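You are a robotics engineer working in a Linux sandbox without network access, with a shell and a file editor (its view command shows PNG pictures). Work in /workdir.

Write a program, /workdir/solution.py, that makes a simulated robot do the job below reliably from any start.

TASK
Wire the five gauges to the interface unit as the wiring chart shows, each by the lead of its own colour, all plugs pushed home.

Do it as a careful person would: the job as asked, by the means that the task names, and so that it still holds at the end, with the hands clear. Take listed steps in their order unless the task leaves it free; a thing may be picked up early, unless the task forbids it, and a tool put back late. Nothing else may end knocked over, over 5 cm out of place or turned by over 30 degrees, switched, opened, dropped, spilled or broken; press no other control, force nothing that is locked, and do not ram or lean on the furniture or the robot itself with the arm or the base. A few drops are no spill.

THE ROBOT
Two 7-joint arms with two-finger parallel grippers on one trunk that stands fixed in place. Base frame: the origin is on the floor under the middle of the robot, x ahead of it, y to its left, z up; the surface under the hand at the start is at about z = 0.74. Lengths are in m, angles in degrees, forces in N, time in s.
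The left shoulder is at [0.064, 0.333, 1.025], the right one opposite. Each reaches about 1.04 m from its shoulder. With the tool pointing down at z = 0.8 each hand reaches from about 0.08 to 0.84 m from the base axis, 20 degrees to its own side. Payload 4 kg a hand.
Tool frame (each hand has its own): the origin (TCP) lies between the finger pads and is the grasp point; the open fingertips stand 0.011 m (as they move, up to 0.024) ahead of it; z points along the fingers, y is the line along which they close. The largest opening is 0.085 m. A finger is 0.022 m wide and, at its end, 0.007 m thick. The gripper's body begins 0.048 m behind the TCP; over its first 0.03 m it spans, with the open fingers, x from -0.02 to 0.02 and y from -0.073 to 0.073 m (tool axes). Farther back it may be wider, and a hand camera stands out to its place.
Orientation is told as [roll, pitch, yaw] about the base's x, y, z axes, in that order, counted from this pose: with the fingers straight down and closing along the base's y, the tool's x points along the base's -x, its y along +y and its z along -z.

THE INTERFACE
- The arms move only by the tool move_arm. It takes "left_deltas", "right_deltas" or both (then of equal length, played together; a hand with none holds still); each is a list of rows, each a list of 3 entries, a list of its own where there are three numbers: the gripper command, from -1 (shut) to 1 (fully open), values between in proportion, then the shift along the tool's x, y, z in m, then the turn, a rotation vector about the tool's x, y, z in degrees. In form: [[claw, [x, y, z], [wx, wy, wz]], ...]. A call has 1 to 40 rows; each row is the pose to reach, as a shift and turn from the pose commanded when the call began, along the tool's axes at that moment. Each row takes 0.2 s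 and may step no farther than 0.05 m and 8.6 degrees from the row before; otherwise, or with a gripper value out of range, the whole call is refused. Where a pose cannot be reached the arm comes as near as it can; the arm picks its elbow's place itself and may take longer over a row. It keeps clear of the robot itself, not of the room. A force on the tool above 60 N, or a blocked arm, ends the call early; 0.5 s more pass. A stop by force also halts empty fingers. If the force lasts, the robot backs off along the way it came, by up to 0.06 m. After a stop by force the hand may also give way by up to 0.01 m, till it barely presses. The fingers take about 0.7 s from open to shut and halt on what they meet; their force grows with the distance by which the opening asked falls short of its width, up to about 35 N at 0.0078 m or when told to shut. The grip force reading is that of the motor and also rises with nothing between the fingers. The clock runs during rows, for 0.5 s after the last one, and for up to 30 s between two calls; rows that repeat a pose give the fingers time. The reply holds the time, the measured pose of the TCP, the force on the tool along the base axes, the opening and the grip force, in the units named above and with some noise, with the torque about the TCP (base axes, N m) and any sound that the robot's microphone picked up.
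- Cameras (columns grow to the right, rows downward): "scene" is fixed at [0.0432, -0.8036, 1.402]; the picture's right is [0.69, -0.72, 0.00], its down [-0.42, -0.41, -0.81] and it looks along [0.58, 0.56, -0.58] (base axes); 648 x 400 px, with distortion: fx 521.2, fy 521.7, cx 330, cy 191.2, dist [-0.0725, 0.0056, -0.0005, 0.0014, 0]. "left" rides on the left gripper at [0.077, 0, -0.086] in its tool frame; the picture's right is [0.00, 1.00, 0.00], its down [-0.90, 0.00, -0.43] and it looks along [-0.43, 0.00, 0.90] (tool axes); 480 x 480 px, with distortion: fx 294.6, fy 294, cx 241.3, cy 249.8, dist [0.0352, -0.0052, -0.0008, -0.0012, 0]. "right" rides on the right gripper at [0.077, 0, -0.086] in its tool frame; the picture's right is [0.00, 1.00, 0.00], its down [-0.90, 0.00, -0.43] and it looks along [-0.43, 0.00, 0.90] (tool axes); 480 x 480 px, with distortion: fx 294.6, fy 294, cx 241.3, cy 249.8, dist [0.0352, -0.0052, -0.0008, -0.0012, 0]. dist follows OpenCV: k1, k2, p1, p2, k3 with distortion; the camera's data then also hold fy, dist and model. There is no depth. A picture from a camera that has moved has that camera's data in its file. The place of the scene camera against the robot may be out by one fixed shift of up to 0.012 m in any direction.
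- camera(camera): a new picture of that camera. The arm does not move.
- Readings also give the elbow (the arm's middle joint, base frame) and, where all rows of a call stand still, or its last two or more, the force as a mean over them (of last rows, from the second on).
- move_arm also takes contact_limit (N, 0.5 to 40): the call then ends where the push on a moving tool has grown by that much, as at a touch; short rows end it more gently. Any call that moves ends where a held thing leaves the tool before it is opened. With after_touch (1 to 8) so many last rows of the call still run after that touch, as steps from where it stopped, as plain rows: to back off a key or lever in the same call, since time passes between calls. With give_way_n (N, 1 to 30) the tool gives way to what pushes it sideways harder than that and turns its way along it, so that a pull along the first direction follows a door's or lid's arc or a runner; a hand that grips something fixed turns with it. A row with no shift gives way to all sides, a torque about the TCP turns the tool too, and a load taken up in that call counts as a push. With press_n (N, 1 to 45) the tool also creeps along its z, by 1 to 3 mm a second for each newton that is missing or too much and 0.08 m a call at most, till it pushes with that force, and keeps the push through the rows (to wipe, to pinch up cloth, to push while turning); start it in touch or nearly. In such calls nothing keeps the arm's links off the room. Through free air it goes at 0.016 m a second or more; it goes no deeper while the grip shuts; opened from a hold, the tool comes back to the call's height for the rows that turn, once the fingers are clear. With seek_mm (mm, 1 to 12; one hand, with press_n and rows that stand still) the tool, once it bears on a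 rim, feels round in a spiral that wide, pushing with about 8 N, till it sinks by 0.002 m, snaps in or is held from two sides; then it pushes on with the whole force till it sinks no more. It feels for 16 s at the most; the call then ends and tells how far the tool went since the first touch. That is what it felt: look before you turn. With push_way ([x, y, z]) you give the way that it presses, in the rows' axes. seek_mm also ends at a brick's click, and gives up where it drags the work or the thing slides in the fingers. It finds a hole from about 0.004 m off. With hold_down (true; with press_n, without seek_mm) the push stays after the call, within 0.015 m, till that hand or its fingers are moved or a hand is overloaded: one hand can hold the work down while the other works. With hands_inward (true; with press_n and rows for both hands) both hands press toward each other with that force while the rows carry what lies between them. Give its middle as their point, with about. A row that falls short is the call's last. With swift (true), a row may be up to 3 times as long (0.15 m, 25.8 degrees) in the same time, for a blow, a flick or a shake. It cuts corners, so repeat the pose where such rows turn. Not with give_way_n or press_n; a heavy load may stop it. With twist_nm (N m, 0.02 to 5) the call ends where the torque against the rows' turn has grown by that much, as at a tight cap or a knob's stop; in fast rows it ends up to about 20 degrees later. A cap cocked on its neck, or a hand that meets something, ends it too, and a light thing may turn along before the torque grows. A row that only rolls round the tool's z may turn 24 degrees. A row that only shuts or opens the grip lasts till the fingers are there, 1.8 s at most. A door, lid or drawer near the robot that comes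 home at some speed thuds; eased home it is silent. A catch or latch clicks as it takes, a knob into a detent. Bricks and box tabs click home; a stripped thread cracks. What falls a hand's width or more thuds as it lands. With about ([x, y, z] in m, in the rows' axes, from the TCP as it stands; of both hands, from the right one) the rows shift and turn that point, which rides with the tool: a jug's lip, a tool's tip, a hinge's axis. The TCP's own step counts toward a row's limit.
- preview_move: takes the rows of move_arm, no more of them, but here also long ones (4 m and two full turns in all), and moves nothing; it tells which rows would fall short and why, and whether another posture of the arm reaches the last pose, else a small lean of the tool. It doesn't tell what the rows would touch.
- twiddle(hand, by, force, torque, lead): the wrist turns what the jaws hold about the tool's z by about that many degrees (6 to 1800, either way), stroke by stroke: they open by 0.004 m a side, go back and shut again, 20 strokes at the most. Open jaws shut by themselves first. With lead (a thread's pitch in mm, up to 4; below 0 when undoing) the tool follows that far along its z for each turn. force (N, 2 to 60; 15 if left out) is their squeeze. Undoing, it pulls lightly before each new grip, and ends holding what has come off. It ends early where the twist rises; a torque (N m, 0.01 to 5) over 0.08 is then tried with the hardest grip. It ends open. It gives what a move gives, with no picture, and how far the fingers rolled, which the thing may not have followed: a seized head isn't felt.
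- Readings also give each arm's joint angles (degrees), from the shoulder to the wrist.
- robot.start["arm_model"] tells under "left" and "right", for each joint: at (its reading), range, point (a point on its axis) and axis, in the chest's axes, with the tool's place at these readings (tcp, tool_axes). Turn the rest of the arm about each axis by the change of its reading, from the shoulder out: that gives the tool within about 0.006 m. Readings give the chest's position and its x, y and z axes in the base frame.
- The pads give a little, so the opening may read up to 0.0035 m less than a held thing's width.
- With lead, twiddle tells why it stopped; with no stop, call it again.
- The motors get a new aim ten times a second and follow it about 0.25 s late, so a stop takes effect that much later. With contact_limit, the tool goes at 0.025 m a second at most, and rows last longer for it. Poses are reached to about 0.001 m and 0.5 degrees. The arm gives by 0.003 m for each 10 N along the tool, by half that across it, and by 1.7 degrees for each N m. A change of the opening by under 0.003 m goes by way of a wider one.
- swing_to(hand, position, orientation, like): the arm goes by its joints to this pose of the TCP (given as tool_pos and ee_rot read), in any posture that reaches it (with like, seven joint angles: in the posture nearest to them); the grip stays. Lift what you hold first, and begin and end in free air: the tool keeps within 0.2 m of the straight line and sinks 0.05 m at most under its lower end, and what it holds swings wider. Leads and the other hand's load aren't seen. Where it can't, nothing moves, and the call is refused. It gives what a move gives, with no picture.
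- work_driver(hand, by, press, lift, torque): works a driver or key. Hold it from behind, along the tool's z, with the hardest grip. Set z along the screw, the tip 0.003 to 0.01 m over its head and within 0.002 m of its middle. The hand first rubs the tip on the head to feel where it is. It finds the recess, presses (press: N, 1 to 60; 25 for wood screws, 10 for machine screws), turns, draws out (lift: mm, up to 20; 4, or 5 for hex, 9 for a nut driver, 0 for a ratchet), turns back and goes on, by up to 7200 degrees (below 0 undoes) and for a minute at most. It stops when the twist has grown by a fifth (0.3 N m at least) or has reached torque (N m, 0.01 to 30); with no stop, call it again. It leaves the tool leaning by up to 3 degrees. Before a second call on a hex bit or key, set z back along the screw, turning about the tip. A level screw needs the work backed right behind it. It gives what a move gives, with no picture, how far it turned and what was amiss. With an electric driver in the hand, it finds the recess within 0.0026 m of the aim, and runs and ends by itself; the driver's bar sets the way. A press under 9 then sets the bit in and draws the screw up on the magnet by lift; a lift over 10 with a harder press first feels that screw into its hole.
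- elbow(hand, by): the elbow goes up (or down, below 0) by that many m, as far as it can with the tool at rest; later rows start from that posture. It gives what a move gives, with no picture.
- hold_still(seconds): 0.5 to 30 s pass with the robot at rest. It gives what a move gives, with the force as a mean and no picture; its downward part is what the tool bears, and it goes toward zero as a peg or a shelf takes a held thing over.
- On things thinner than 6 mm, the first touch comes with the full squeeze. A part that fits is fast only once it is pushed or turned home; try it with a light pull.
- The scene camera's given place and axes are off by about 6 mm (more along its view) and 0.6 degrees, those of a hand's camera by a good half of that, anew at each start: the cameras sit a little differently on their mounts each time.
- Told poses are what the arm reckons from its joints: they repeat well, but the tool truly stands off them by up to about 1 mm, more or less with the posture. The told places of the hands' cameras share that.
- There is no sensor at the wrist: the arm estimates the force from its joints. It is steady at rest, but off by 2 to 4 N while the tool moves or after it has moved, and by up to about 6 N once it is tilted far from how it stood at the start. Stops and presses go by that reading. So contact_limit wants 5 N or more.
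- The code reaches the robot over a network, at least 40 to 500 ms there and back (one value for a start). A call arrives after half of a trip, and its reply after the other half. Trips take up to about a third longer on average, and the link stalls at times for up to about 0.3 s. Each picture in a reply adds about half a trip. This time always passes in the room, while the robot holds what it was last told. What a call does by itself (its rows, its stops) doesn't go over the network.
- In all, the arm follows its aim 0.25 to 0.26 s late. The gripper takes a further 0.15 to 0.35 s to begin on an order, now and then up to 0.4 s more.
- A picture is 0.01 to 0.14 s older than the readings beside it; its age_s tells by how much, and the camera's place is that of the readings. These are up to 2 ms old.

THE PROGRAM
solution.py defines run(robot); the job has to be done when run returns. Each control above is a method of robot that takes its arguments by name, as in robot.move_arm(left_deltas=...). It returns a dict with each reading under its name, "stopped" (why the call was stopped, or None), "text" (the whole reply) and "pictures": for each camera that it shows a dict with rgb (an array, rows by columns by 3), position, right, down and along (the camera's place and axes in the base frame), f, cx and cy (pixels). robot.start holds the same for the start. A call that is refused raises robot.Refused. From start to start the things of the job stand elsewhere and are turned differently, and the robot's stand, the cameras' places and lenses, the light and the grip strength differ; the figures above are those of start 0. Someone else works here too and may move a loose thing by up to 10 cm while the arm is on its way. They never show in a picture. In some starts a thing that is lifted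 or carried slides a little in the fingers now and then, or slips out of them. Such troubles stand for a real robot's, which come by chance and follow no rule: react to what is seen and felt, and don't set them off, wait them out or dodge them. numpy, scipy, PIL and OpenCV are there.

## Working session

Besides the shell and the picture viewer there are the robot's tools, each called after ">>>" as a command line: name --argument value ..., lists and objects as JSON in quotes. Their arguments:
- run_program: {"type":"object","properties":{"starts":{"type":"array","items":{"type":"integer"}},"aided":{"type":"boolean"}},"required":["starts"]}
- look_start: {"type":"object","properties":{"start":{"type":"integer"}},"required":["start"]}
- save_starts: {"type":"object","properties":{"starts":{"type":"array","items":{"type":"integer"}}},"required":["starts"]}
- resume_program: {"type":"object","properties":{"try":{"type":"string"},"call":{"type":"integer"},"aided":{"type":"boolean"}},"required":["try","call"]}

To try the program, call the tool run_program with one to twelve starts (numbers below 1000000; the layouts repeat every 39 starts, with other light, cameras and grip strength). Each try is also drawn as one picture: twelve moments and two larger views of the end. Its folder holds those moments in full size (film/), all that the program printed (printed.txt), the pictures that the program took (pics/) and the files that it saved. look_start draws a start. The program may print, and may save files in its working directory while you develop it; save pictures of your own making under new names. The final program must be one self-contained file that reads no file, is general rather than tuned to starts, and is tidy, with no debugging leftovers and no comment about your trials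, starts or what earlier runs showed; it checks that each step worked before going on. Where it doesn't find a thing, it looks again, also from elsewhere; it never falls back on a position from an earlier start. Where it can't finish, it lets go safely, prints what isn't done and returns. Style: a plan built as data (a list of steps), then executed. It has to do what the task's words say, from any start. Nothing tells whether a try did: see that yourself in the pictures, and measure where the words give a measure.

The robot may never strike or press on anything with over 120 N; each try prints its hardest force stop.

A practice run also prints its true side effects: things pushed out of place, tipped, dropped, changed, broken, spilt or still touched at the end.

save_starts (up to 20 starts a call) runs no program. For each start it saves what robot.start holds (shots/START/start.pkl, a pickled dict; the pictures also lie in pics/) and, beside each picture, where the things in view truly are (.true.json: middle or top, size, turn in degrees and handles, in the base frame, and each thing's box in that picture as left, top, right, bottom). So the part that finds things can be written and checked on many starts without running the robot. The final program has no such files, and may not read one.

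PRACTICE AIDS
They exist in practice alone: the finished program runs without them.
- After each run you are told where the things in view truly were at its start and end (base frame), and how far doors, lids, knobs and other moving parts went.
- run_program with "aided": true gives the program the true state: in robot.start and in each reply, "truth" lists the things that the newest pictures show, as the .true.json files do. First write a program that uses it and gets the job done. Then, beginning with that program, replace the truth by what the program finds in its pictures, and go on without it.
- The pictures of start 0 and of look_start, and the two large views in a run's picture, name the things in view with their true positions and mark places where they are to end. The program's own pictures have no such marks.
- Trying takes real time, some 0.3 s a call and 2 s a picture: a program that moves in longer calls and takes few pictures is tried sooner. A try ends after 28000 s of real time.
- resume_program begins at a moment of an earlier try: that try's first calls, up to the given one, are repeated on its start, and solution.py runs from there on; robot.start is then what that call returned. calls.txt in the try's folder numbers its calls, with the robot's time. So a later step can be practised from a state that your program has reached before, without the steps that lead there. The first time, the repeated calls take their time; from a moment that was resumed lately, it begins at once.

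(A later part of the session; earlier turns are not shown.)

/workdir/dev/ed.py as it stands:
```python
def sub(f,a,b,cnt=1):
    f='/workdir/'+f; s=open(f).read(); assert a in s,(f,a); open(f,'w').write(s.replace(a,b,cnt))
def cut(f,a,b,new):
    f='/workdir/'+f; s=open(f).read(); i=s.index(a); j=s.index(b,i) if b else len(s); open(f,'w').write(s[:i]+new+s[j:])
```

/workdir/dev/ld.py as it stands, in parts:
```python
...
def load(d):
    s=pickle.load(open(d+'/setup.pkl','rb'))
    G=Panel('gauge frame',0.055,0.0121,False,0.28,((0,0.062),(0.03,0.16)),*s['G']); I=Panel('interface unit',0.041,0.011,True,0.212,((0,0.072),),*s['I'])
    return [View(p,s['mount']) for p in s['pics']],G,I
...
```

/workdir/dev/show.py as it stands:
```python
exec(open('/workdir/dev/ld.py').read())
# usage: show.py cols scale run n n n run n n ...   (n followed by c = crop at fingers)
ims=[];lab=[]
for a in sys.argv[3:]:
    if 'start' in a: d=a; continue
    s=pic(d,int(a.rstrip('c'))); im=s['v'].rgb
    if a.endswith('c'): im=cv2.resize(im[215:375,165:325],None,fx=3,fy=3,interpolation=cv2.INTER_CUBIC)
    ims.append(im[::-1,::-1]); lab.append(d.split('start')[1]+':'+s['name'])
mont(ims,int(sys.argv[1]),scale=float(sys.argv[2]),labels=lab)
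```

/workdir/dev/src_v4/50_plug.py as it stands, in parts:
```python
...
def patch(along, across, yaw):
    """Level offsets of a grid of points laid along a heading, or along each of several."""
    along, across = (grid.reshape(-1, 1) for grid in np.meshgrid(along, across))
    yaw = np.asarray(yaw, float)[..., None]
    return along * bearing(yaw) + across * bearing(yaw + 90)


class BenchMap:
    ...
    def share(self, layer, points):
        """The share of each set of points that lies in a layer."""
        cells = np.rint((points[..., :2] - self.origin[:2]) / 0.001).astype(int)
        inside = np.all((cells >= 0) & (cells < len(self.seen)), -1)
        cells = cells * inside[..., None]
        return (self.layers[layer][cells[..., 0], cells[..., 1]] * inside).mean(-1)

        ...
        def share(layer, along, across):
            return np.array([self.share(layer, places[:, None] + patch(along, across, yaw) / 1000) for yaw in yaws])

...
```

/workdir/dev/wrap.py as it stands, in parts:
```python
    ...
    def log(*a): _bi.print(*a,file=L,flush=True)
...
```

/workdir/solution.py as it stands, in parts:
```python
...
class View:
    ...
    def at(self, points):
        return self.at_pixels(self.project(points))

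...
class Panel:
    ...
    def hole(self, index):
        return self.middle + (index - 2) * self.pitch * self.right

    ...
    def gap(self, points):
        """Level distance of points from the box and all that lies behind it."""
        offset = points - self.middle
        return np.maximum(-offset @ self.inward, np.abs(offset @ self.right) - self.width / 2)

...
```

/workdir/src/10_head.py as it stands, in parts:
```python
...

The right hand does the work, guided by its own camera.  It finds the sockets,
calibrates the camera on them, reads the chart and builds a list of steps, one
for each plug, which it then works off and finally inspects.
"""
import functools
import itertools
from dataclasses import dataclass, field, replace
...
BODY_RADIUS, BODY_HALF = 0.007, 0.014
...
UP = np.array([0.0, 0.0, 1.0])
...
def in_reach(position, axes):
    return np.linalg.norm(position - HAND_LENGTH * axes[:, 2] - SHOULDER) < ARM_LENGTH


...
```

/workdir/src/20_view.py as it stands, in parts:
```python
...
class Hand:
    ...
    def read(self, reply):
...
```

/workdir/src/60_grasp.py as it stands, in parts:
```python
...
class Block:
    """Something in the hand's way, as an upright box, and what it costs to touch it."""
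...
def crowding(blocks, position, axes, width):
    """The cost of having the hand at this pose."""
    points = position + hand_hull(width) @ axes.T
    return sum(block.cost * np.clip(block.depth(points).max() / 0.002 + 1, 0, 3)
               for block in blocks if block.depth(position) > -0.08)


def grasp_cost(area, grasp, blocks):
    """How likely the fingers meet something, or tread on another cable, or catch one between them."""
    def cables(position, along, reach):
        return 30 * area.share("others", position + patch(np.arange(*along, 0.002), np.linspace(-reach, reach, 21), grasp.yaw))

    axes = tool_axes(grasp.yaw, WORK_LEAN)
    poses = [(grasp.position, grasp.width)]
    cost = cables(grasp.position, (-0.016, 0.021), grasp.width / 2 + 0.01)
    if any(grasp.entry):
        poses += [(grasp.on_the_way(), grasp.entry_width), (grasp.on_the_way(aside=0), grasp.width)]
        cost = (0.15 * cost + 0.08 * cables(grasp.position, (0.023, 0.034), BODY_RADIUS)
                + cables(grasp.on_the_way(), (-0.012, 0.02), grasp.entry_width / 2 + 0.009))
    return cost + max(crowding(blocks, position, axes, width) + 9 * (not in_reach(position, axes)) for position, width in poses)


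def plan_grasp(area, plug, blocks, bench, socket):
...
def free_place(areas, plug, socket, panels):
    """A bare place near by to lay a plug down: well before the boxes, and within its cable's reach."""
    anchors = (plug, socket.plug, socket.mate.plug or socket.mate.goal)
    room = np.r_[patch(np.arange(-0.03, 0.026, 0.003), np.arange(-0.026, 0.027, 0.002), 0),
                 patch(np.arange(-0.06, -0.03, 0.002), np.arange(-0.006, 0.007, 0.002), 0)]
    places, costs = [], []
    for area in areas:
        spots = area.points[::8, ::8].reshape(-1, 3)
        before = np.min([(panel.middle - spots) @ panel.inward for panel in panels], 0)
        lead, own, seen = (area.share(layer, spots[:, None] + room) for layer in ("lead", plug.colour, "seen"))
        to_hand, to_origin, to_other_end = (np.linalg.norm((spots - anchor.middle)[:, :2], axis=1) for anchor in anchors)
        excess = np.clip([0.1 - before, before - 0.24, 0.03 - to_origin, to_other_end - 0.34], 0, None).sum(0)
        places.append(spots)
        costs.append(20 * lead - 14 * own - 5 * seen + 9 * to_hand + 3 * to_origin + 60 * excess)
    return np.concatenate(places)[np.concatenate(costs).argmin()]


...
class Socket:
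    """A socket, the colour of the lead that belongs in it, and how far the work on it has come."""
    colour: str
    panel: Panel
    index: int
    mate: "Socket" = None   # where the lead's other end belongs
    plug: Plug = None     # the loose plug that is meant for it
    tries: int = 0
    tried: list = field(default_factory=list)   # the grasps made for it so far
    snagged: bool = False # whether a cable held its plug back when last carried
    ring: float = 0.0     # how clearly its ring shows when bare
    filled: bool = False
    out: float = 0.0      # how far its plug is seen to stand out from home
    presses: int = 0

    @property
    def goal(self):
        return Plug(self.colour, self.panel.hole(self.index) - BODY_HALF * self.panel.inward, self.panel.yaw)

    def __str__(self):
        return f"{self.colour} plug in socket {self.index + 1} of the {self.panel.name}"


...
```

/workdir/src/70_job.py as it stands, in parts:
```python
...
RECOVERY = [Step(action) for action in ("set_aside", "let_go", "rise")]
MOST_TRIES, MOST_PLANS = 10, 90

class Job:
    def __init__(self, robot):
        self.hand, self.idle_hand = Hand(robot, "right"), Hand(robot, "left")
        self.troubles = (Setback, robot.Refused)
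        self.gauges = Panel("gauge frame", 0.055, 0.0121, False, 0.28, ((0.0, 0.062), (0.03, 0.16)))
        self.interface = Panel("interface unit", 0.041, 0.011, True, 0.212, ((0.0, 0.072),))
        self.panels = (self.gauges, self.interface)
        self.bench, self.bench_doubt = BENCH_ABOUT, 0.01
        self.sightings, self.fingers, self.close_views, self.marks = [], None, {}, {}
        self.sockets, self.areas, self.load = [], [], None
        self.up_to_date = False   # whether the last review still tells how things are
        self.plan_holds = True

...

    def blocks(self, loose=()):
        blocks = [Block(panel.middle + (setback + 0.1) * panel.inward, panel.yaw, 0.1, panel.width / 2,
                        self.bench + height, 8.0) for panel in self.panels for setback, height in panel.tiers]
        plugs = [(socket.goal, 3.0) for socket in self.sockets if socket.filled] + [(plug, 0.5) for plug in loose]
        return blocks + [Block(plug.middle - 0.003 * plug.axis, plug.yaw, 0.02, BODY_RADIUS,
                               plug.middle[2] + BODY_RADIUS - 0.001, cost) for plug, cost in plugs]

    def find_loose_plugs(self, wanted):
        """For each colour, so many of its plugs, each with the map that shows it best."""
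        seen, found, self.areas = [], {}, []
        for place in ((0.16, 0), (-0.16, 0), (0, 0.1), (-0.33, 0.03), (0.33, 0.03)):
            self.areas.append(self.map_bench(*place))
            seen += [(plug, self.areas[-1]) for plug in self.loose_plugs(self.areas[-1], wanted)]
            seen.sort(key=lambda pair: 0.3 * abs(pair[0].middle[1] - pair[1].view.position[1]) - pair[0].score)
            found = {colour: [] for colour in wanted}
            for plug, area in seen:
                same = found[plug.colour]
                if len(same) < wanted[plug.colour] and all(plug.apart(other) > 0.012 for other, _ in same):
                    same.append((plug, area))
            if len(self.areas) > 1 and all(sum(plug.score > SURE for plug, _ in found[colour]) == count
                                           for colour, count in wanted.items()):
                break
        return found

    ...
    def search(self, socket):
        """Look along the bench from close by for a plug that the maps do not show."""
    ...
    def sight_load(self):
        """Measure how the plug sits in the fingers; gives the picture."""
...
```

```bash
cd /workdir && grep -h -A2 '^#326 ' runs/025_start31/log.txt | cut -c1-130; grep -h -A1 '^#182 \|^#408 ' runs/025_start36/log.txt | cut -c1-130;  grep -B5 '!! carry the plug has to be laid' runs/025_start39/log.txt | cut -c1-120;  python3 dev/show.py 4 0.8 025_start31 94 99 101 025_start36 54 61 114 121 025_start38 56 61 114 025_start29 79 123
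```

```text
#326 carry t=741.6 [0.6531, -0.5392, 0.8341] [0.2, -15.2, -15.9] F [0.8, -2.2, 3.1] o 0.014 stopped in row 9 (right hand): the for
#327 carry t=743.8 [0.6447, -0.5633, 0.8342] [0.2, -15.2, -15.9] F [2.2, -0.2, 1.8] o 0.014   J -41 50 -35 81 -143 -44 -20
  !! carry a cable held the plug back
#182 carry t=391.6 [0.6519, -0.4722, 0.8351] [0.2, -15.4, 0.7] F [1.4, 3.6, 1.1] o 0.014 stopped in row 10 (right hand): the force
#183 carry t=393.7 [0.6585, -0.4488, 0.8347] [0.2, -15.3, 0.9] F [-1.0, 0.4, -0.4] o 0.014   J -43 58 -59 85 -120 -54 -28
--
#408 carry t=863.4 [0.6395, -0.2501, 0.8347] [0.0, -14.8, 53.0] F [2.3, 1.8, 0.7] o 0.014 stopped in row 7 (right hand): the force
#409 carry t=865.4 [0.6623, -0.2431, 0.8343] [0.0, -14.9, 52.5] F [1.8, 0.8, -0.6] o 0.014   J -29 69 -75 79 -116 -66 8
#194 PIC 58 sight_load 
      TRUE yellow plug [0.593, -0.125, 0.747] 23.0 90 in hand [ 2.8  0.4 19.6]
  > fit_plug yellow[ 0.593  -0.1255  0.746 ] y22.7 p-0.5 s0.41
  > sight_load (array([ 3.8,  0.1, 20.8]), 15.6)
#195 check_hold t=382.5 [0.6095, -0.1175, 0.7734] [0.1, -15.0, 22.7] F [-1.5, -1.0, 0.0] o 0.0136   J -9 61 -54 92 -110 
  !! carry the plug has to be laid down and taken anew
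--
#219 PIC 65 sight_load 
      TRUE yellow plug [0.599, -0.05, 0.747] 16.0 90 in hand [ 1.9  0.1 20.3]
  > fit_plug yellow[ 0.5984 -0.0504  0.7457] y15.0 p0.0 s0.42
  > sight_load (array([ 3.1, -0.1, 21.2]), 15.0)
#220 check_hold t=440.2 [0.6142, -0.0464, 0.773] [-0.1, -15.0, 15.0] F [-1.7, -0.4, 1.6] o 0.014   J 3 62 -51 84 -112 -5
  !! carry the plug has to be laid down and taken anew
```

View /workdir/v/m.png

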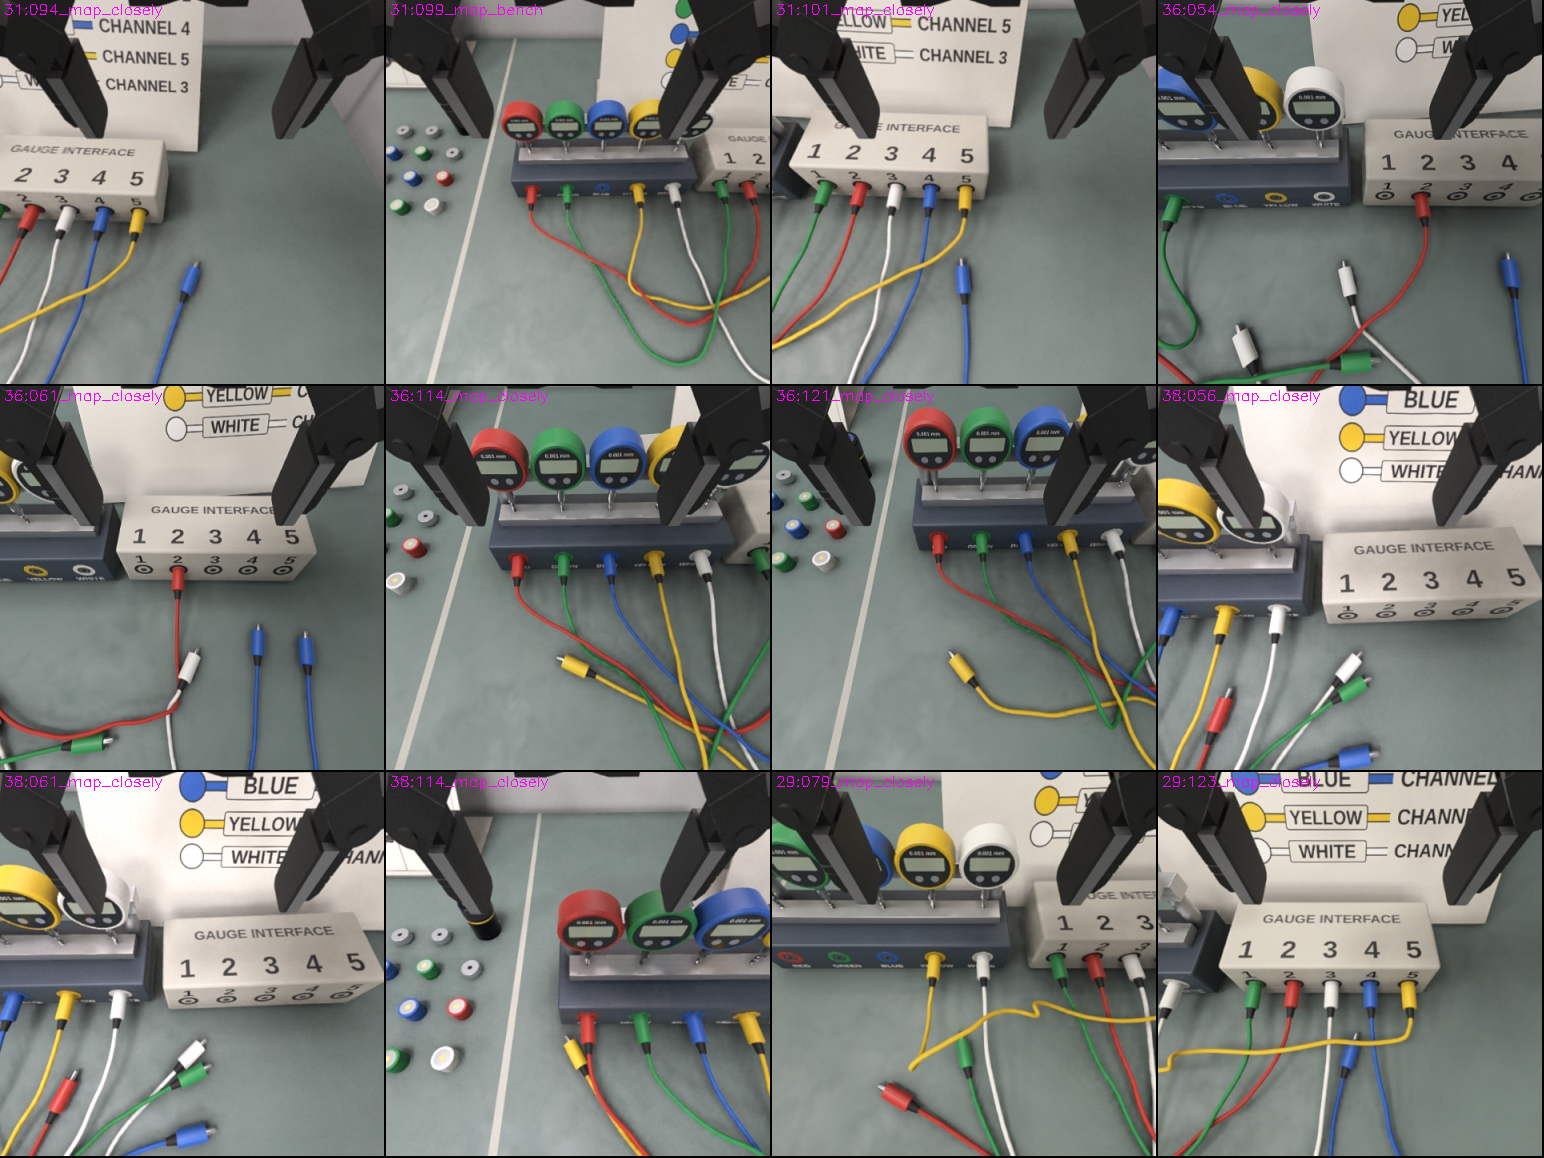

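```bash
cd /workdir && cat > dev/t_slip.py <<'E'
import re,glob,sys,numpy as np
A=[];D=[]
for f in sorted(sum((glob.glob('/workdir/runs/%s/log.txt'%a) for a in sys.argv[1:]),[])):
    for blk in open(f).read().split('== take ')[1:]:
        col=dict(r='red',g='green',b='blue',y='yellow',w='white')[blk[0]]
        e=re.search(r'plan_grasp.* e\[ *(\S+)',blk)
        T=[(n,np.array(v.split(),float),float(t)) for n,body in re.findall(r'PIC (\d+) sight_load.*\n((?: +TRUE.*\n)*)',blk) for t,v in re.findall(r'TRUE %s plug .*? (\d+) in hand \[(.*)\]'%col,body)[:1]]
        if e and T: A.append((float(e[1]),T[0][1][0]))
        if len(T)==2:
            d=T[1][1]-T[0][1]; D.append(np.linalg.norm(d))
            if D[-1]>2.5 or abs(T[1][2]-T[0][2])>8: print(f.split('/')[-2],T)
A=np.array(A)
for k in (-1,0,1): x=A[np.sign(A[:,0])==k,1]; print(k,len(x),np.percentile(x,[5,25,50,75,95]).round(1))
print(len(D),np.percentile(D,[50,90,99]))
E
python3 dev/t_slip.py '01[79]*' '02[0145]*'; grep -l "no longer\|has moved\|was lost on" runs/0[12]*/log.txt; cat dev/box.py
```

```text
017_start16 [('97', array([-3.1, -0.7, 17.9]), 71.0), ('98', array([-3.4,  0.2, 17.9]), 89.0)]
017_start18 [('96', array([ 0.9, -0.1, 18.3]), 79.0), ('97', array([-0.2,  0.1, 17.5]), 92.0)]
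019_start4 [('146', array([ 4.1, -0.3, 13.6]), 67.0), ('147', array([ 3. , -1.4, 13.8]), 84.0)]
020_start11 [('79', array([ 3.5, -0.1, 17.3]), 79.0), ('80', array([ 3.3,  0.3, 16.5]), 89.0)]
020_start19 [('65', array([ 3.8,  0.2, 17.2]), 80.0), ('66', array([ 3.3,  0.1, 16.9]), 89.0)]
025_start35 [('58', array([ 1.5, -0. , 17.1]), 79.0), ('59', array([ 1.4,  0.4, 16.9]), 89.0)]
-1 13 [-5.9 -4.8 -2.3 -2.1 -1.6]
0 323 [-3.9 -3.  -2.5 -1.7 -0.8]
1 100 [-4.3 -3.3 -2.3 -1.6  3.8]
399 [0.7        1.15322402 1.80625997]
runs/012_start0/log.txt
runs/012_start25/log.txt
runs/012_start3/log.txt
runs/012_start8/log.txt
runs/014_start0/log.txt
exec(open('/workdir/dev/ld.py').read())
for d in sys.argv[1:]:
    last={}
    for f in sorted(glob.glob('/workdir/runs/%s/p*.pkl'%d)):
        s=pickle.load(open(f,'rb'))
        for t in s['truth'] or []:
            if 'plug' in t['name'] or 'lead' in t['name']: continue
            k=(tuple(t.get('centre',t.get('top',[]))),t.get('yaw'))
            if t['name'] in last and last[t['name']]!=k or t['name'] not in last and 'interface' in t['name']: print(d,f.split('/')[-1],t['name'],k)
            last[t['name']]=k
```

```bash
cd /workdir && cat > dev/t_moved.py <<'E'
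exec(open('/workdir/dev/ld.py').read())
for d in sorted(sum((glob.glob('/workdir/runs/%s'%a) for a in sys.argv[1:]),[])):
    last={}; prev=None
    for f in sorted(glob.glob(d+'/p*.pkl')):
        s=pickle.load(open(f,'rb')); T=s['truth'] or []
        for t in T:
            if 'plug' in t['name'] or 'lead' in t['name'] or sum(u['name']==t['name'] for u in T)>1 or t['name'] not in ('interface unit','gauge frame'): continue
            k=np.array(t['centre'])
            if t['name'] in last and np.linalg.norm(last[t['name']]-k)>0.008: print(f[14:],t['name'],last[t['name']],k)
            last[t['name']]=k
        if 'sight_load' in f or 'approach' in f and prev is None: prev=None; continue
        P={t['name']:np.array(t['centre']) for t in T if 'lead' in t['name']}
        for n in P:
            if prev and n in prev and np.linalg.norm(prev[n]-P[n])>0.015: print(f[14:],n,prev[n],P[n])
        prev=None if 'approach' in f else {**(prev or {}),**P}
E
python3 dev/t_moved.py '01[79]*' '02[0145]*'; cat src/30_panel.py src/40_chart.py; sed -n '125,200p' src/50_plug.py
```

```text
017_start11/p061_face.pkl yellow lead [ 0.477 -0.388  0.754] [ 0.46  -0.397  0.754]
017_start11/p061_face.pkl green lead [ 0.421 -0.468  0.743] [ 0.419 -0.416  0.745]
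017_start11/p078_face.pkl yellow lead [ 0.466 -0.398  0.753] [ 0.461 -0.427  0.752]
017_start11/p078_face.pkl red lead [ 0.418 -0.211  0.749] [ 0.451 -0.227  0.751]
017_start11/p078_face.pkl blue lead [ 0.466 -0.232  0.759] [ 0.418 -0.312  0.758]
017_start11/p114_face.pkl white lead [ 0.414 -0.342  0.743] [ 0.427 -0.349  0.748]
017_start16/p073_face.pkl yellow lead [ 0.567 -0.381  0.767] [ 0.555 -0.371  0.762]
017_start16/p073_face.pkl red lead [ 0.49  -0.305  0.749] [ 0.534 -0.201  0.753]
017_start16/p073_face.pkl white lead [ 0.519 -0.345  0.756] [ 0.542 -0.313  0.762]
017_start16/p073_face.pkl green lead [ 0.504 -0.382  0.752] [ 0.534 -0.274  0.755]
017_start16/p073_face.pkl blue lead [ 0.505 -0.3    0.751] [ 0.512 -0.265  0.748]
017_start17/p078_face.pkl white lead [ 0.558 -0.382  0.747] [ 0.562 -0.433  0.755]
017_start17/p078_face.pkl green lead [ 0.61  -0.344  0.76 ] [ 0.587 -0.35   0.762]
017_start17/p103_face.pkl red lead [ 0.648 -0.488  0.855] [ 0.653 -0.425  0.797]
017_start17/p103_face.pkl white lead [ 0.617 -0.483  0.781] [ 0.603 -0.476  0.772]
017_start17/p107_face.pkl red lead [ 0.653 -0.425  0.797] [ 0.636 -0.378  0.786]
017_start18/p089_face.pkl yellow lead [ 0.614 -0.37   0.764] [ 0.606 -0.337  0.767]
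017_start18/p089_face.pkl white lead [ 0.567 -0.369  0.753] [ 0.564 -0.346  0.755]
017_start18/p089_face.pkl green lead [ 0.565 -0.344  0.747] [ 0.553 -0.33   0.751]
017_start18/p089_face.pkl blue lead [ 0.595 -0.34   0.758] [ 0.581 -0.322  0.757]
017_start4/p042_face.pkl interface unit [ 0.701 -0.496  0.776] [ 0.688 -0.485  0.776]
017_start4/p048_face.pkl red lead [ 0.394 -0.228  0.743] [ 0.385 -0.308  0.745]
017_start4/p048_face.pkl white lead [ 0.51  -0.341  0.768] [ 0.49  -0.407  0.758]
017_start4/p048_face.pkl green lead [ 0.545 -0.257  0.777] [ 0.553 -0.296  0.757]
017_start4/p126_face.pkl white lead [ 0.522 -0.384  0.773] [ 0.526 -0.319  0.755]
017_start4/p126_face.pkl green lead [ 0.537 -0.309  0.772] [ 0.539 -0.272  0.769]
017_start4/p132_face.pkl interface unit [ 0.686 -0.483  0.776] [ 0.651 -0.485  0.776]
017_start4/p132_face.pkl yellow lead [ 0.539 -0.433  0.775] [ 0.495 -0.379  0.758]
017_start4/p132_face.pkl red lead [ 0.526 -0.464  0.77 ] [ 0.485 -0.417  0.755]
017_start4/p132_face.pkl white lead [ 0.526 -0.319  0.755] [ 0.463 -0.362  0.76 ]
017_start4/p132_face.pkl green lead [ 0.539 -0.272  0.769] [ 0.526 -0.28   0.765]
017_start4/p132_face.pkl blue lead [ 0.564 -0.399  0.783] [ 0.568 -0.493  0.881]
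017_start4/p133_face.pkl blue lead [ 0.568 -0.493  0.881] [ 0.534 -0.479  0.879]
017_start4/p134_face.pkl blue lead [ 0.534 -0.479  0.879] [ 0.606 -0.349  0.861]
017_start4/p135_map_bench.pkl blue lead [ 0.606 -0.349  0.861] [ 0.62  -0.451  0.82 ]
017_start4/p146_face.pkl blue lead [ 0.63  -0.452  0.813] [ 0.604 -0.353  0.801]
019_start4/p117_face.pkl white lead [ 0.498 -0.344  0.753] [ 0.501 -0.362  0.752]
019_start4/p125_face.pkl white lead [ 0.501 -0.362  0.752] [ 0.504 -0.386  0.752]
019_start4/p133_face.pkl white lead [ 0.504 -0.386  0.752] [ 0.519 -0.431  0.753]
019_start4/p139_face.pkl white lead [ 0.519 -0.431  0.753] [ 0.536 -0.469  0.761]
020_start11/p041_face.pkl yellow lead [ 0.473 -0.409  0.753] [ 0.47  -0.424  0.752]
020_start11/p041_face.pkl red lead [ 0.343 -0.31   0.743] [ 0.322 -0.308  0.743]
020_start13/p091_face.pkl green lead [ 0.582 -0.507  0.743] [ 0.562 -0.507  0.744]
020_start16/p065_face.pkl yellow lead [ 0.544 -0.196  0.751] [ 0.555 -0.177  0.756]
020_start16/p091_face.pkl yellow lead [ 0.56  -0.168  0.757] [ 0.546 -0.152  0.757]
020_start16/p112_face.pkl yellow lead [ 0.546 -0.14   0.75 ] [ 0.523 -0.158  0.749]
020_start16/p137_face.pkl green lead [ 0.507 -0.216  0.757] [ 0.481 -0.217  0.756]
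020_start16/p137_face.pkl blue lead [ 0.518 -0.232  0.763] [ 0.514 -0.249  0.753]
020_start19/p076_face.pkl white lead [ 0.457 -0.365  0.743] [ 0.457 -0.336  0.747]
020_start19/p082_face.pkl white lead [ 0.457 -0.336  0.747] [ 0.454 -0.319  0.745]
020_start19/p123_face.pkl white lead [ 0.547 -0.413  0.752] [ 0.528 -0.485  0.764]
020_start20/p086_face.pkl green lead [ 0.552 -0.369  0.747] [ 0.538 -0.381  0.748]
021_start13/p041_face.pkl green lead [ 0.552 -0.406  0.748] [ 0.527 -0.409  0.748]
021_start16/p066_face.pkl interface unit [ 0.698 -0.455  0.776] [ 0.671 -0.468  0.776]
021_start22/p052_face.pkl red lead [ 0.535 -0.335  0.748] [ 0.535 -0.356  0.748]
024_start16/p089_face.pkl yellow lead [ 0.531 -0.151  0.747] [ 0.507 -0.188  0.747]
025_start26/p049_face.pkl green lead [ 0.472 -0.242  0.75 ] [ 0.443 -0.204  0.75 ]
025_start29/p092_face.pkl red lead [ 0.481 -0.365  0.75 ] [ 0.475 -0.383  0.75 ]
025_start29/p092_face.pkl green lead [ 0.5   -0.351  0.751] [ 0.483 -0.379  0.748]
025_start31/p058_face.pkl red lead [ 0.591 -0.355  0.747] [ 0.568 -0.344  0.746]
025_start31/p058_face.pkl white lead [ 0.609 -0.436  0.754] [ 0.608 -0.42   0.754]
025_start31/p058_face.pkl green lead [ 0.588 -0.43   0.748] [ 0.566 -0.432  0.748]
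025_start36/p062_face.pkl white lead [ 0.507 -0.395  0.743] [ 0.47  -0.38   0.743]
025_start38/p067_face.pkl white lead [ 0.563 -0.252  0.75 ] [ 0.565 -0.206  0.752]
025_start38/p067_face.pkl green lead [ 0.573 -0.218  0.751] [ 0.549 -0.167  0.752]
025_start38/p080_face.pkl white lead [ 0.564 -0.228  0.751] [ 0.556 -0.214  0.752]
025_start38/p120_face.pkl yellow lead [ 0.565 -0.178  0.749] [ 0.542 -0.205  0.749]
025_start47/p062_face.pkl red lead [ 0.475 -0.182  0.753] [ 0.445 -0.177  0.75 ]
# ---------------------------------------------------------------- sockets

@dataclass(eq=False)
class Panel:
    """The upright front of a box with a row of five ringed sockets, counted from the left."""
    name: str
    pitch: float
    ring_outer: float
    dark_rings: bool
    width: float
    tiers: tuple  # (setback, height) of each tier of the box
    middle: np.ndarray = None
    yaw: float = 0.0

    @property
    def inward(self):
        return bearing(self.yaw)

    @property
    def right(self):
        return bearing(self.yaw - 90)

    def hole(self, index):
        return self.middle + (index - 2) * self.pitch * self.right

    def around(self, index, reach):
        """Points of the front round a socket, a millimetre apart."""
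        offsets = np.arange(-reach, reach + 1e-6, 0.001)
        return (self.hole(index) + offsets[:, None, None] * self.right + offsets[:, None] * UP).reshape(-1, 3)

    def gap(self, points):
        """Level distance of points from the box and all that lies behind it."""
        offset = points - self.middle
        return np.maximum(-offset @ self.inward, np.abs(offset @ self.right) - self.width / 2)

    def hides(self, points, eye):
        """Which points of the bench the box hides from an eye."""
        hidden = self.gap(points) < 0.002
        for (setback, height), part in itertools.product(self.tiers, (0.5, 1.0)):
            passing = points + (eye - points) * part * height / (eye - points)[..., 2:]
            hidden |= self.gap(passing - setback * self.inward) < 0.002
        return hidden

    def top(self, margin=0.0):
        """A point for each square millimetre of the box's top and a margin round it."""
        half = self.width / 2 - 0.005 + margin
        across, along = np.meshgrid(np.arange(-half, half, 0.001), np.arange(0.004 - margin, 0.076 + margin, 0.001))
        level = self.middle + (self.tiers[0][1] - SOCKET_HEIGHT) * UP
        return level + across[..., None] * self.right + along[..., None] * self.inward

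    def moved(self, right, inward, turn):
        return replace(self, middle=self.middle + right * self.right + inward * self.inward, yaw=self.yaw + turn)

    def spokes(self, count):
        angle = np.arange(count)[:, None] * 2 * np.pi / count
        return np.cos(angle) * self.right + np.sin(angle) * UP


def ring_contrast(view, panel, centres, hidden_share):
    """How clearly a ring stands out round each centre, and the colour by which it does."""
    spokes = panel.spokes(16)
    radii = (0.0054, (RING_INNER + panel.ring_outer) / 2, panel.ring_outer + 0.002)
    inside, ring, outside = (view.at(centres[..., None, :] + spokes * r) for r in radii)
    over_inside, over_outside = np.nan_to_num(ring - inside), np.nan_to_num(ring - outside)
    tint = unit((over_inside + over_outside).mean(-2))
    steps = np.minimum((over_inside * tint[..., None, :]).sum(-1), (over_outside * tint[..., None, :]).sum(-1))
    hidden = int(hidden_share * len(spokes))
    contrast = np.sort(steps, -1)[..., hidden:hidden + 6].mean(-1)
    return np.where((tint.max(-1) < 0) == panel.dark_rings, contrast, 0.0), tint


def find_panel(view, panel, height):
    """Search a whole picture for the panel's row of rings; true if it was found and placed."""
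    xs, ys = np.arange(0.10, 0.62, 0.003), np.arange(-0.42, 0.42, 0.002)
    grid = np.stack(np.meshgrid(xs + view.position[0], ys + view.position[1], [height], indexing="ij"), -1)[:, :, 0]
    score = np.concatenate([ring_contrast(view, panel, part, 0.1)[0] for part in np.array_split(grid, 12)])
    cells = tuple(peaks(score, 6.0, 9, 40).T)
    rings, strengths = grid[cells], score[cells]
    rows = []
    for first, last in itertools.permutations(rings, 2):
        span = last - first
        stretch = np.linalg.norm(span) / (4 * panel.pitch)
        if abs(stretch - 1) < 0.15 and -span[1] > 1.5 * abs(span[0]):
            gaps = np.linalg.norm(np.linspace(first, last, 5)[:, None] - rings, axis=-1)
            if gaps.min(1).max() < 0.006:
                rows.append((strengths[gaps.argmin(1)].sum(), first, last, stretch))
    if not rows:
        return False
    _, first, last, stretch = max(rows, key=lambda row: row[0])
    panel.middle = view.position + ((first + last) / 2 - view.position) / stretch
    panel.yaw = np.degrees(np.arctan2(last[0] - first[0], first[1] - last[1]))
    return True


def bare_ring(view, panel, index):
    """How clearly a socket's ring shows all the way round, which it does not behind a plug."""
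    return ring_contrast(view, panel, panel.around(index, 0.002), 0.0)[0].max()


def find_ring(view, panel, index, reach):
    """The point of the panel's plane at which a socket's ring is seen, or None."""
    centres = panel.around(index, reach)
    contrast, tints = ring_contrast(view, panel, centres, 0.25)
    best = contrast.argmax()
    if contrast[best] < 15:
        return None
    centre, spokes = centres[best], panel.spokes(40)
    plane = np.array([panel.right, UP])
    radii = np.arange(0.004, 0.0155, 0.0001)
    for _ in range(2):
        profile = view.at(centre + spokes[:, None] * radii[:, None]) @ tints[best]
        slope = np.nan_to_num(ndimage.gaussian_filter1d(profile, 4, axis=1, order=1))
        misses = np.array([radii[np.where(np.abs(radii - edge) < 0.002, sign * slope, -np.inf).argmax(1)] - edge
                           for edge, sign in ((RING_INNER, 1), (panel.ring_outer, -1))]) * 1000
        fit = optimize.least_squares(lambda q: (misses - q[2:, None] - spokes @ plane.T @ q[:2]).ravel(),
                                     np.zeros(4), loss="cauchy", f_scale=0.2)
        centre = centre + fit.x[:2] @ plane / 1000
    return centre if np.mean(np.abs(fit.fun) < 0.4) > 0.6 else None


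def ring_sightings(view, panels, reach):
    """(view, panel, index, pixel) for every ring that a picture shows."""
    found = [(panel, index, find_ring(view, panel, index, reach)) for panel in panels for index in range(5)]
    return [(view, panel, index, view.project(point)) for panel, index, point in found if point is not None]


def finger_sighting(view, position, axes):
    """(view, point, column): a point on the seam of the shut fingers, and where it shows before a light ground."""
    across, along = np.meshgrid(np.arange(-0.028, 0.028, 0.0002), np.arange(-0.012, 0.034, 0.001))
    strip = position + np.dstack([0 * across + FINGER_HALF_WIDTH, across, along]) @ axes.T
    light = view.at(strip).max(-1)
    dark = ndimage.binary_opening(light < np.percentile(light, (10, 85)).mean(), np.ones((3, 40)))
    if not dark.any():
        raise Setback("the fingers were not seen")
    tips = np.median(dark[dark.any(1)][-10:], 0)
    seam = position + axes @ (FINGER_HALF_WIDTH, 0, 0.014)
    offset = across.min() + 0.0001 * np.convolve(tips, tips).argmax()
    return view, seam, view.project(seam + offset * axes[:, 1])[0]


def adjust(sightings, fingers, panels, mount_error, height, height_doubt):
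    """Fit the camera's mount error and the panels' places; gives the error and the misfit in pixels."""
    finger_view, seam, seam_column = fingers
    views = {finger_view, *(sighting[0] for sighting in sightings)}

    def misfit(values):
        for view in views:
            view.place(values[:6])
        for panel, place in zip(panels, values[6:].reshape(-1, 4)):
            panel.middle, panel.yaw = place[:3].copy(), np.degrees(place[3])
        pixels = [view.project(panel.hole(index)) - pixel for view, panel, index, pixel in sightings]
        pixels = np.ravel(pixels) / 0.5
        return np.r_[np.sign(pixels) * np.sqrt(2 * np.hypot(1, pixels) - 2), values[:3] / 0.006,
                     values[3:6] / 0.02, (values[8::4] - height) / height_doubt,
                     (finger_view.project(seam)[0] - seam_column) / 0.1]

    begin = np.r_[mount_error, np.ravel([[*panel.middle, np.radians(panel.yaw)] for panel in panels])]
    values = optimize.least_squares(misfit, begin, x_scale=1e-3, max_nfev=40).x
    return values[:6], 0.5 * np.median(np.abs(misfit(values)[:2 * len(sightings)]))


def check_panel(view, panel):
    """How far to the right and inward the panel's rings show from their known place, and how clearly."""
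    spokes = np.tile(panel.spokes(20), (2, 1))
    signs = np.repeat([1.0, -1.0], 20) * (-1 if panel.dark_rings else 1)
    rims = np.repeat([RING_INNER, panel.ring_outer], 20)[:, None] * spokes
    points = np.array([panel.hole(index) + rims for index in range(5)])
    across = unit(view.project(points + 0.001 * spokes) - view.project(points)) * signs[:, None]

    def rate(shifts, blur):
        moved = points + (shifts @ [panel.right, panel.inward])[:, None, None]
        strength = view.edge(view.project(moved), blur * across).max(-1).clip(0)
        return np.sqrt(np.prod(np.split(strength / (strength + 0.3), 2, -1), 0)).mean((1, 2))

    return best_fit(rate, (0, 0), 0.012 * np.eye(2), 25)


def marks_on_top(view, panel, margin=0.0):
    """The fine dark marks on a box's top as from straight above, freed of light and shade."""
    grey = cv2.GaussianBlur(np.nan_to_num(view.at(panel.top(margin)).mean(-1)), (0, 0), 0.7) + 25
    return 1 - grey / ndimage.grey_closing(grey, 9)


def follow_panel(view, panel, marks):
    """Place the panel where its marks are seen now; gives how far it has moved, or None if it is not seen."""
    def likeness(box, margin=0.0):
        return cv2.matchTemplate(marks_on_top(view, box, margin), marks, cv2.TM_CCOEFF_NORMED)

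    turns = np.arange(-30, 31, 2)
    scores = np.array([likeness(panel.moved(0, 0, turn), 0.12) for turn in turns])
    turn, along, across = np.unravel_index(scores.argmax(), scores.shape)
    rough = panel.moved(0, 0, turns[turn]).moved(across / 1000 - 0.12, along / 1000 - 0.12, 0)
    fit = optimize.minimize(lambda change: -likeness(rough.moved(*change)).max(), np.zeros(3), method="Nelder-Mead",
                            options={"initial_simplex": np.eye(4, 3) * (0.001, 0.001, 1), "maxfev": 120})
    if -fit.fun < 0.5:
        return None
    found = rough.moved(*fit.x)
    moved = np.abs(found.top() - panel.top()).max()
    if moved > 0.0012:
        panel.middle, panel.yaw = found.middle, found.yaw
    return moved


# ---------------------------------------------------------------- chart

def hue_misfit(colours, name):
    """How far colours, balanced on something grey, are from a lead's hue."""
    shares = colours / (colours.sum(-1, keepdims=True) + 1e-6)
    return np.linalg.norm(shares - np.array(HUES.get(name, (1 / 3,) * 3)), axis=-1)


def read_gauge_sockets(views, gauges):
    """Which socket of the gauge frame belongs to each colour, by the colour of its ring."""
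    rim = gauges.spokes(24) * (RING_INNER + gauges.ring_outer) / 2
    rings = np.array([np.nanmedian(np.concatenate([view.clear_at(gauges.hole(index) + rim) for view in views]), 0)
                      for index in range(5)])
    white = rings[rings.min(1).argmax()]
    _, sockets = optimize.linear_sum_assignment([hue_misfit(rings / white, name) for name in COLOURS])
    return dict(zip(COLOURS, sockets.tolist()))


def find_chart(view):
    """The row of each hue and the warp from (column, row) to pixels, or None.

    A row of the chart has a coloured disc at column 0 and a coloured bar at column 1.
    """
    paper = ndimage.grey_closing(cv2.GaussianBlur(view.rgb, (0, 0), 1.5), (45, 45, 1))
    balanced = cv2.GaussianBlur(view.rgb, (0, 0), 0.8) / np.maximum(paper, 1)
    nearest = np.argmin([hue_misfit(balanced, name) for name in COLOURS], 0)
    on_paper = paper.min(-1) > 0.6 * np.percentile(paper.min(-1), 90)
    options = []
    for number in range(len(HUES)):
        mask = (on_paper & (nearest == number) & (balanced.max(-1) > 0.4)).astype(np.uint8)
        thickness = cv2.distanceTransform(mask, cv2.DIST_L2, 5)
        labels, count = ndimage.label(thickness > 1.5)
        blobs = []
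        for label in range(1, count + 1):
            radius = thickness[labels == label].max()
            core = (labels == label) & (thickness > 0.6 * radius)
            blobs.append((np.argwhere(core).mean(0)[::-1], radius))
        options.append([(disc, bar) for (disc, radius), (bar, slim) in itertools.permutations(blobs, 2)
                        if slim < 0.6 * radius and 7 < (disc[0] - bar[0]) / radius < 14
                        and abs(disc[1] - bar[1]) < 3 * radius])
    for marks in map(np.array, itertools.product(*options)):
        heights = marks[:, 0, 1]
        spacing = max(np.median(np.diff(np.sort(heights))), 1.0)
        rows = np.round((heights.max() - heights) / spacing)
        layout = np.array([[(0.0, row), (1.0, row)] for row in rows]).reshape(-1, 1, 2)
        warp = cv2.findHomography(layout, marks.reshape(-1, 1, 2))[0] if len(set(rows)) == len(HUES) else None
        if warp is not None and np.abs(cv2.perspectiveTransform(layout, warp) - marks.reshape(-1, 1, 2)).max() < 2.5:
            return rows, warp
    return None


def read_chart(view, label_view, interface):
    """The interface socket for each colour: the one labelled like the end of its row.  None if unclear."""
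    chart = find_chart(view)
    if chart is None:
        return None
    rows, warp = chart
    across, down = np.meshgrid(np.arange(-16, 17), np.arange(-19, 20))
    patch = 0.0005 * (across[..., None] * interface.right + (45 - down[..., None]) * UP)
    labels = [label_view.at(interface.hole(index) + patch).mean(-1) for index in range(5)]
    across, down = np.meshgrid(np.arange(-30, 31), np.arange(-29, 30))
    likeness = []
    for row in rows:
        end = view.at_pixels(cv2.perspectiveTransform(np.dstack([1.955 + across / 294, row + down / 68.5]), warp))
        likeness.append([cv2.matchTemplate(np.nan_to_num(end.mean(-1)), np.nan_to_num(label),
                                           cv2.TM_CCOEFF_NORMED).max() for label in labels])
    sockets = np.argmax(likeness, 1).tolist()
    left_over = set(range(5)) - set(sockets)
    if len(left_over) > 1 or np.max(likeness, 1).min() < 0.82:
        return None
    return dict(zip(COLOURS, [*sockets, *left_over]))



def outline(view, middles, axes):
    """Pixels on the edges of plugs seen from behind, their outward normals, and which edges are the boot's."""
    middles, axes = middles[:, None], axes[:, None]
    eye = view.position - middles
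    near = unit(eye - axes * (eye * axes).sum(-1, keepdims=True))
    side = np.cross(axes, near)
    edges = [  # from and to, as (along, radius, angle from the side that faces the camera)
        (False, (-0.012, BODY_RADIUS, 87), (0.012, BODY_RADIUS, 87), 10),
        (False, (0.012, BODY_RADIUS, -87), (-0.012, BODY_RADIUS, -87), 10),
        (False, (BODY_HALF, BODY_RADIUS, 65), (BODY_HALF, BODY_RADIUS, -65), 12),
        (False, (-BODY_HALF, BODY_RADIUS, 135), (-BODY_HALF, BODY_RADIUS, 110), 3),
        (False, (-BODY_HALF, BODY_RADIUS, -110), (-BODY_HALF, BODY_RADIUS, -135), 3),
        (True, (BOOT_END, BOOT_END_RADIUS, 85), (-BODY_HALF, BOOT_RADIUS, 85), 6),
        (True, (-BODY_HALF, BOOT_RADIUS, 70), (-BODY_HALF, BOOT_RADIUS, -70), 10),
        (True, (-BODY_HALF, BOOT_RADIUS, -85), (BOOT_END, BOOT_END_RADIUS, -85), 6),
        (True, (BOOT_END, CABLE_RADIUS, -50), (BOOT_END, CABLE_RADIUS, 50), 4),
    ]
    pixels, normals, on_boot = [], [], []
    for boot, begin, end, count in edges:
        along, radius, angle = np.linspace(begin, end, count).T[..., None]
        angle = np.radians(angle)
        line = view.project(middles + along * axes + radius * (np.cos(angle) * near + np.sin(angle) * side))
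        pixels.append(line)
        normals.append(unit(np.gradient(line, axis=1))[..., ::-1] * (-1, 1))
        on_boot += [boot] * count
    return np.hstack(pixels), np.hstack(normals), np.array(on_boot)


def fit_plug(view, plug, along, across, yaw=0, pitch=0):
    """Shift a plug level and turn it, by at most these amounts, till its outline lies on the picture's edges."""
    def rate(poses, blur):
        pixels, normals, on_boot = outline(view, poses[:, :3], bearing(poses[:, 3], poses[:, 4]))
        step = view.edge(pixels, blur * normals)
        strength = np.where(on_boot, step.max(-1).clip(0), np.abs(step).max(-1))
        return (strength / (strength + 0.4)).mean(1) - 0.002 * np.abs(poses[:, 4] - plug.pitch)

    freedoms = [(*along * bearing(plug.yaw), 0, 0), (*across * bearing(plug.yaw + 90), 0, 0),
                (0, 0, 0, yaw, 0), (0, 0, 0, 0, pitch)]
    pose, score = best_fit(rate, [*plug.middle, plug.yaw, plug.pitch], list(filter(any, freedoms)))
    return Plug(plug.colour, pose[:3], wrap(pose[3]), pose[4], score)


def cable_caught(view, plug):
    """Whether a cable runs on from a held plug's top through the gap between the fingers."""
    gap = plug.middle + BODY_RADIUS * UP + patch(np.linspace(0.017, 0.03, 20), np.linspace(-0.0055, 0.0055, 23), plug.yaw)
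    return np.ptp(np.log(view.at(gap.reshape(23, 20, 3)) + 25), axis=0).max(-1).min() > 0.6


def slide_in_sight(view, point, normal, anchor):
    """Where the line of sight through a point meets the plane through `anchor`."""
    ray = point - view.position
    return point + ray * ((anchor - point) @ normal) / (ray @ normal)
```

```bash
cd /workdir && cat > dev/t_surv.py <<'E'
exec(open('/workdir/dev/ld.py').read())
import re
COL=dict(r='red',g='green',b='blue',y='yellow',w='white'); n=0
for d in sorted(sum((glob.glob('/workdir/runs/%s'%a) for a in sys.argv[1:]),[])):
    T=[];pics=[];filled=0
    for l in open(d+'/log.txt'):
        m=re.match(r'#\d+ PIC (\d+) map_bench',l)
        if m: T+=pickle.load(open(glob.glob(d+'/p%03d_*'%int(m[1]))[0],'rb'))['truth']; pics.append(m[1])
        if '> inspect' in l: filled+=len(re.findall(r'\((\w\w), (-?[\d.]+)\)',l)); T=[];pics=[]
        if '> survey' in l:
            S=re.findall(r'\((\w)\w, array\(\[(.*?)\]\), (-?\d+)',l); n+=len(S)
            for c,p,y in S:
                p=np.array(eval(p)); e=[(np.linalg.norm(t['centre'][:2]-p),t['centre'][2],t['yaw']+90) for t in T if t['name']==COL[c]+' plug']
                if not e or min(e)[0]>0.01 or min(e)[1]>0.765: print(d[14:],pics,'PHANTOM',c,p,y,e and min(e))
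            if len(S)+filled!=10: print(d[14:],pics,'MISSING',10-len(S)-filled)
            filled=0
print(n)
E
python3 dev/t_surv.py '02[0145]*'; awk 'length>120{print FILENAME": "FNR": "length}' src/*.py; python3 - <<'E'
import ast,glob,re
src=''.join(open(f).read() for f in sorted(glob.glob('/workdir/src/*.py')))
t=ast.parse(src)
names=set()
for n in ast.walk(t):
    if isinstance(n,(ast.FunctionDef,ast.ClassDef)): names.add(n.name)
    if isinstance(n,ast.Name) and isinstance(n.ctx,ast.Store): names.add(n.id)
    if isinstance(n,ast.Attribute) and isinstance(n.ctx,ast.Store): names.add(n.attr)
print([n for n in names if len(re.findall(r'\b%s\b'%n,src))<2])
for f in ast.walk(t):
    if isinstance(f,ast.FunctionDef):
        st={n.id for n in ast.walk(f) if isinstance(n,ast.Name) and isinstance(n.ctx,ast.Store)}|{a.arg for a in f.args.args}
        ld={n.id for n in ast.walk(f) if isinstance(n,ast.Name) and isinstance(n.ctx,ast.Load)}
        if st-ld-{'_','self'}: print(f.name,st-ld)
E
```

```text
020_start13 ['69', '70', '71', '72', '73'] MISSING 1
1833
src/50_plug.py: 170: 122
src/60_grasp.py: 65: 127
src/60_grasp.py: 74: 128
src/60_grasp.py: 117: 121
['__str__', 'run']
```

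```bash
cd /workdir && rm -rf dev/src_v5 && cp -r src dev/src_v5 && python3 - <<'E'
exec(open('dev/ed.py').read())
J='src/70_job.py'; G='src/60_grasp.py'; P='src/50_plug.py'; C='src/40_chart.py'; H='src/10_head.py'
cut(H,'The right hand does','"""\nimport','''The right hand does the work, guided by its own camera.  It finds the sockets,
calibrates the camera on them, reads the chart and maps the loose plugs.  From
that it builds a plan, a list of steps (take, carry, insert, review for each
plug), and executes it.  Each review checks all plugs and both boxes; where a
step fails or things are not as expected, the hand lets go and plans anew.
''')
sub(P,'''    gap = plug.middle + BODY_RADIUS * UP + patch(np.linspace(0.017, 0.03, 20), np.linspace(-0.0055, 0.0055, 23), plug.yaw)
    return np.ptp(np.log(view.at(gap.reshape(23, 20, 3)) + 25), axis=0).max(-1).min() > 0.6
''','''    gap = patch(np.linspace(0.017, 0.03, 20), np.linspace(-0.0055, 0.0055, 23), plug.yaw).reshape(23, 20, 3)
    return np.ptp(np.log(view.at(plug.middle + BODY_RADIUS * UP + gap) + 25), axis=0).max(-1).min() > 0.6
''')
sub(G,'''        return 30 * area.share("others", position + patch(np.arange(*along, 0.002), np.linspace(-reach, reach, 21), grasp.yaw))
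''','''        footprint = patch(np.arange(*along, 0.002), np.linspace(-reach, reach, 21), grasp.yaw)
        return 30 * area.share("others", position + footprint)
''')
sub(G,'''    return cost + max(crowding(blocks, position, axes, width) + 9 * (not in_reach(position, axes)) for position, width in poses)
''','''    return cost + max(crowding(blocks, position, axes, width) + 9 * (not in_reach(position, axes))
                      for position, width in poses)
''')
sub(G,'''        to_hand, to_origin, to_other_end = (np.linalg.norm((spots - anchor.middle)[:, :2], axis=1) for anchor in anchors)
''','''        to_hand, to_origin, to_other_end = (np.hypot(*(spots - anchor.middle).T[:2]) for anchor in anchors)
''')
cut(G,'    mate: "Socket" = None','\n    @property\n    def goal','''    mate: "Socket" = None   # where the lead's other end belongs
    plug: Plug = None       # the loose plug that is meant for it
    tries: int = 0
    tried: list = field(default_factory=list)   # the grasps made for it so far
    snagged: bool = False   # whether a cable held its plug back when last carried
    ring: float = 0.0       # how clearly its ring shows when bare
    filled: bool = False
    out: float = 0.0        # how far its plug is seen to stand out from home
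    presses: int = 0
''')
sub(C,'''    patch = 0.0005 *''','''    label_area = 0.0005 *''')
sub(C,'interface.hole(index) + patch)','interface.hole(index) + label_area)')
sub(J,'MOST_TRIES, MOST_PLANS = 10, 90','MOST_TRIES, MOST_PLANS = 14, 120')
sub(J,'self.troubles = (Setback, robot.Refused)','self.troubles = (Setback, robot.Refused, ValueError, cv2.error)')
cut(J,'    def blocks(','    def find_loose_plugs','''    def blocks(self, loose):
        """What is in the hand's way: the boxes, the other plugs, and the cables where they leave the sockets."""
        seated = [socket.goal for socket in self.sockets if socket.filled]
        boxes = [Block(panel.middle + (setback + 0.1) * panel.inward, panel.yaw, 0.1, panel.width / 2,
                       self.bench + height, 8.0) for panel in self.panels for setback, height in panel.tiers]
        plugs = [Block(plug.middle - 0.003 * plug.axis, plug.yaw, 0.02, BODY_RADIUS, plug.middle[2] + 0.006, cost)
                 for kind, cost in ((seated, 3.0), (loose, 0.5)) for plug in kind]
        cables = [Block(plug.middle - 0.036 * plug.axis, plug.yaw, 0.013, 0.003, plug.middle[2], 0.6)
                  for plug in seated]
        return boxes + plugs + cables

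''')
E
./mk.sh; awk 'length>120{print FILENAME": "FNR": "length}' src/*.py; python3 -c "import ast;ast.parse(open('solution.py').read())"; grep -n "plan_grasp\|blocks" dev/v_grasp.py
```

```text
1523 solution.py
11:    t0=time.time(); g=plan_grasp(m,p,j.blocks(),j.bench,[]); dt=time.time()-t0
```

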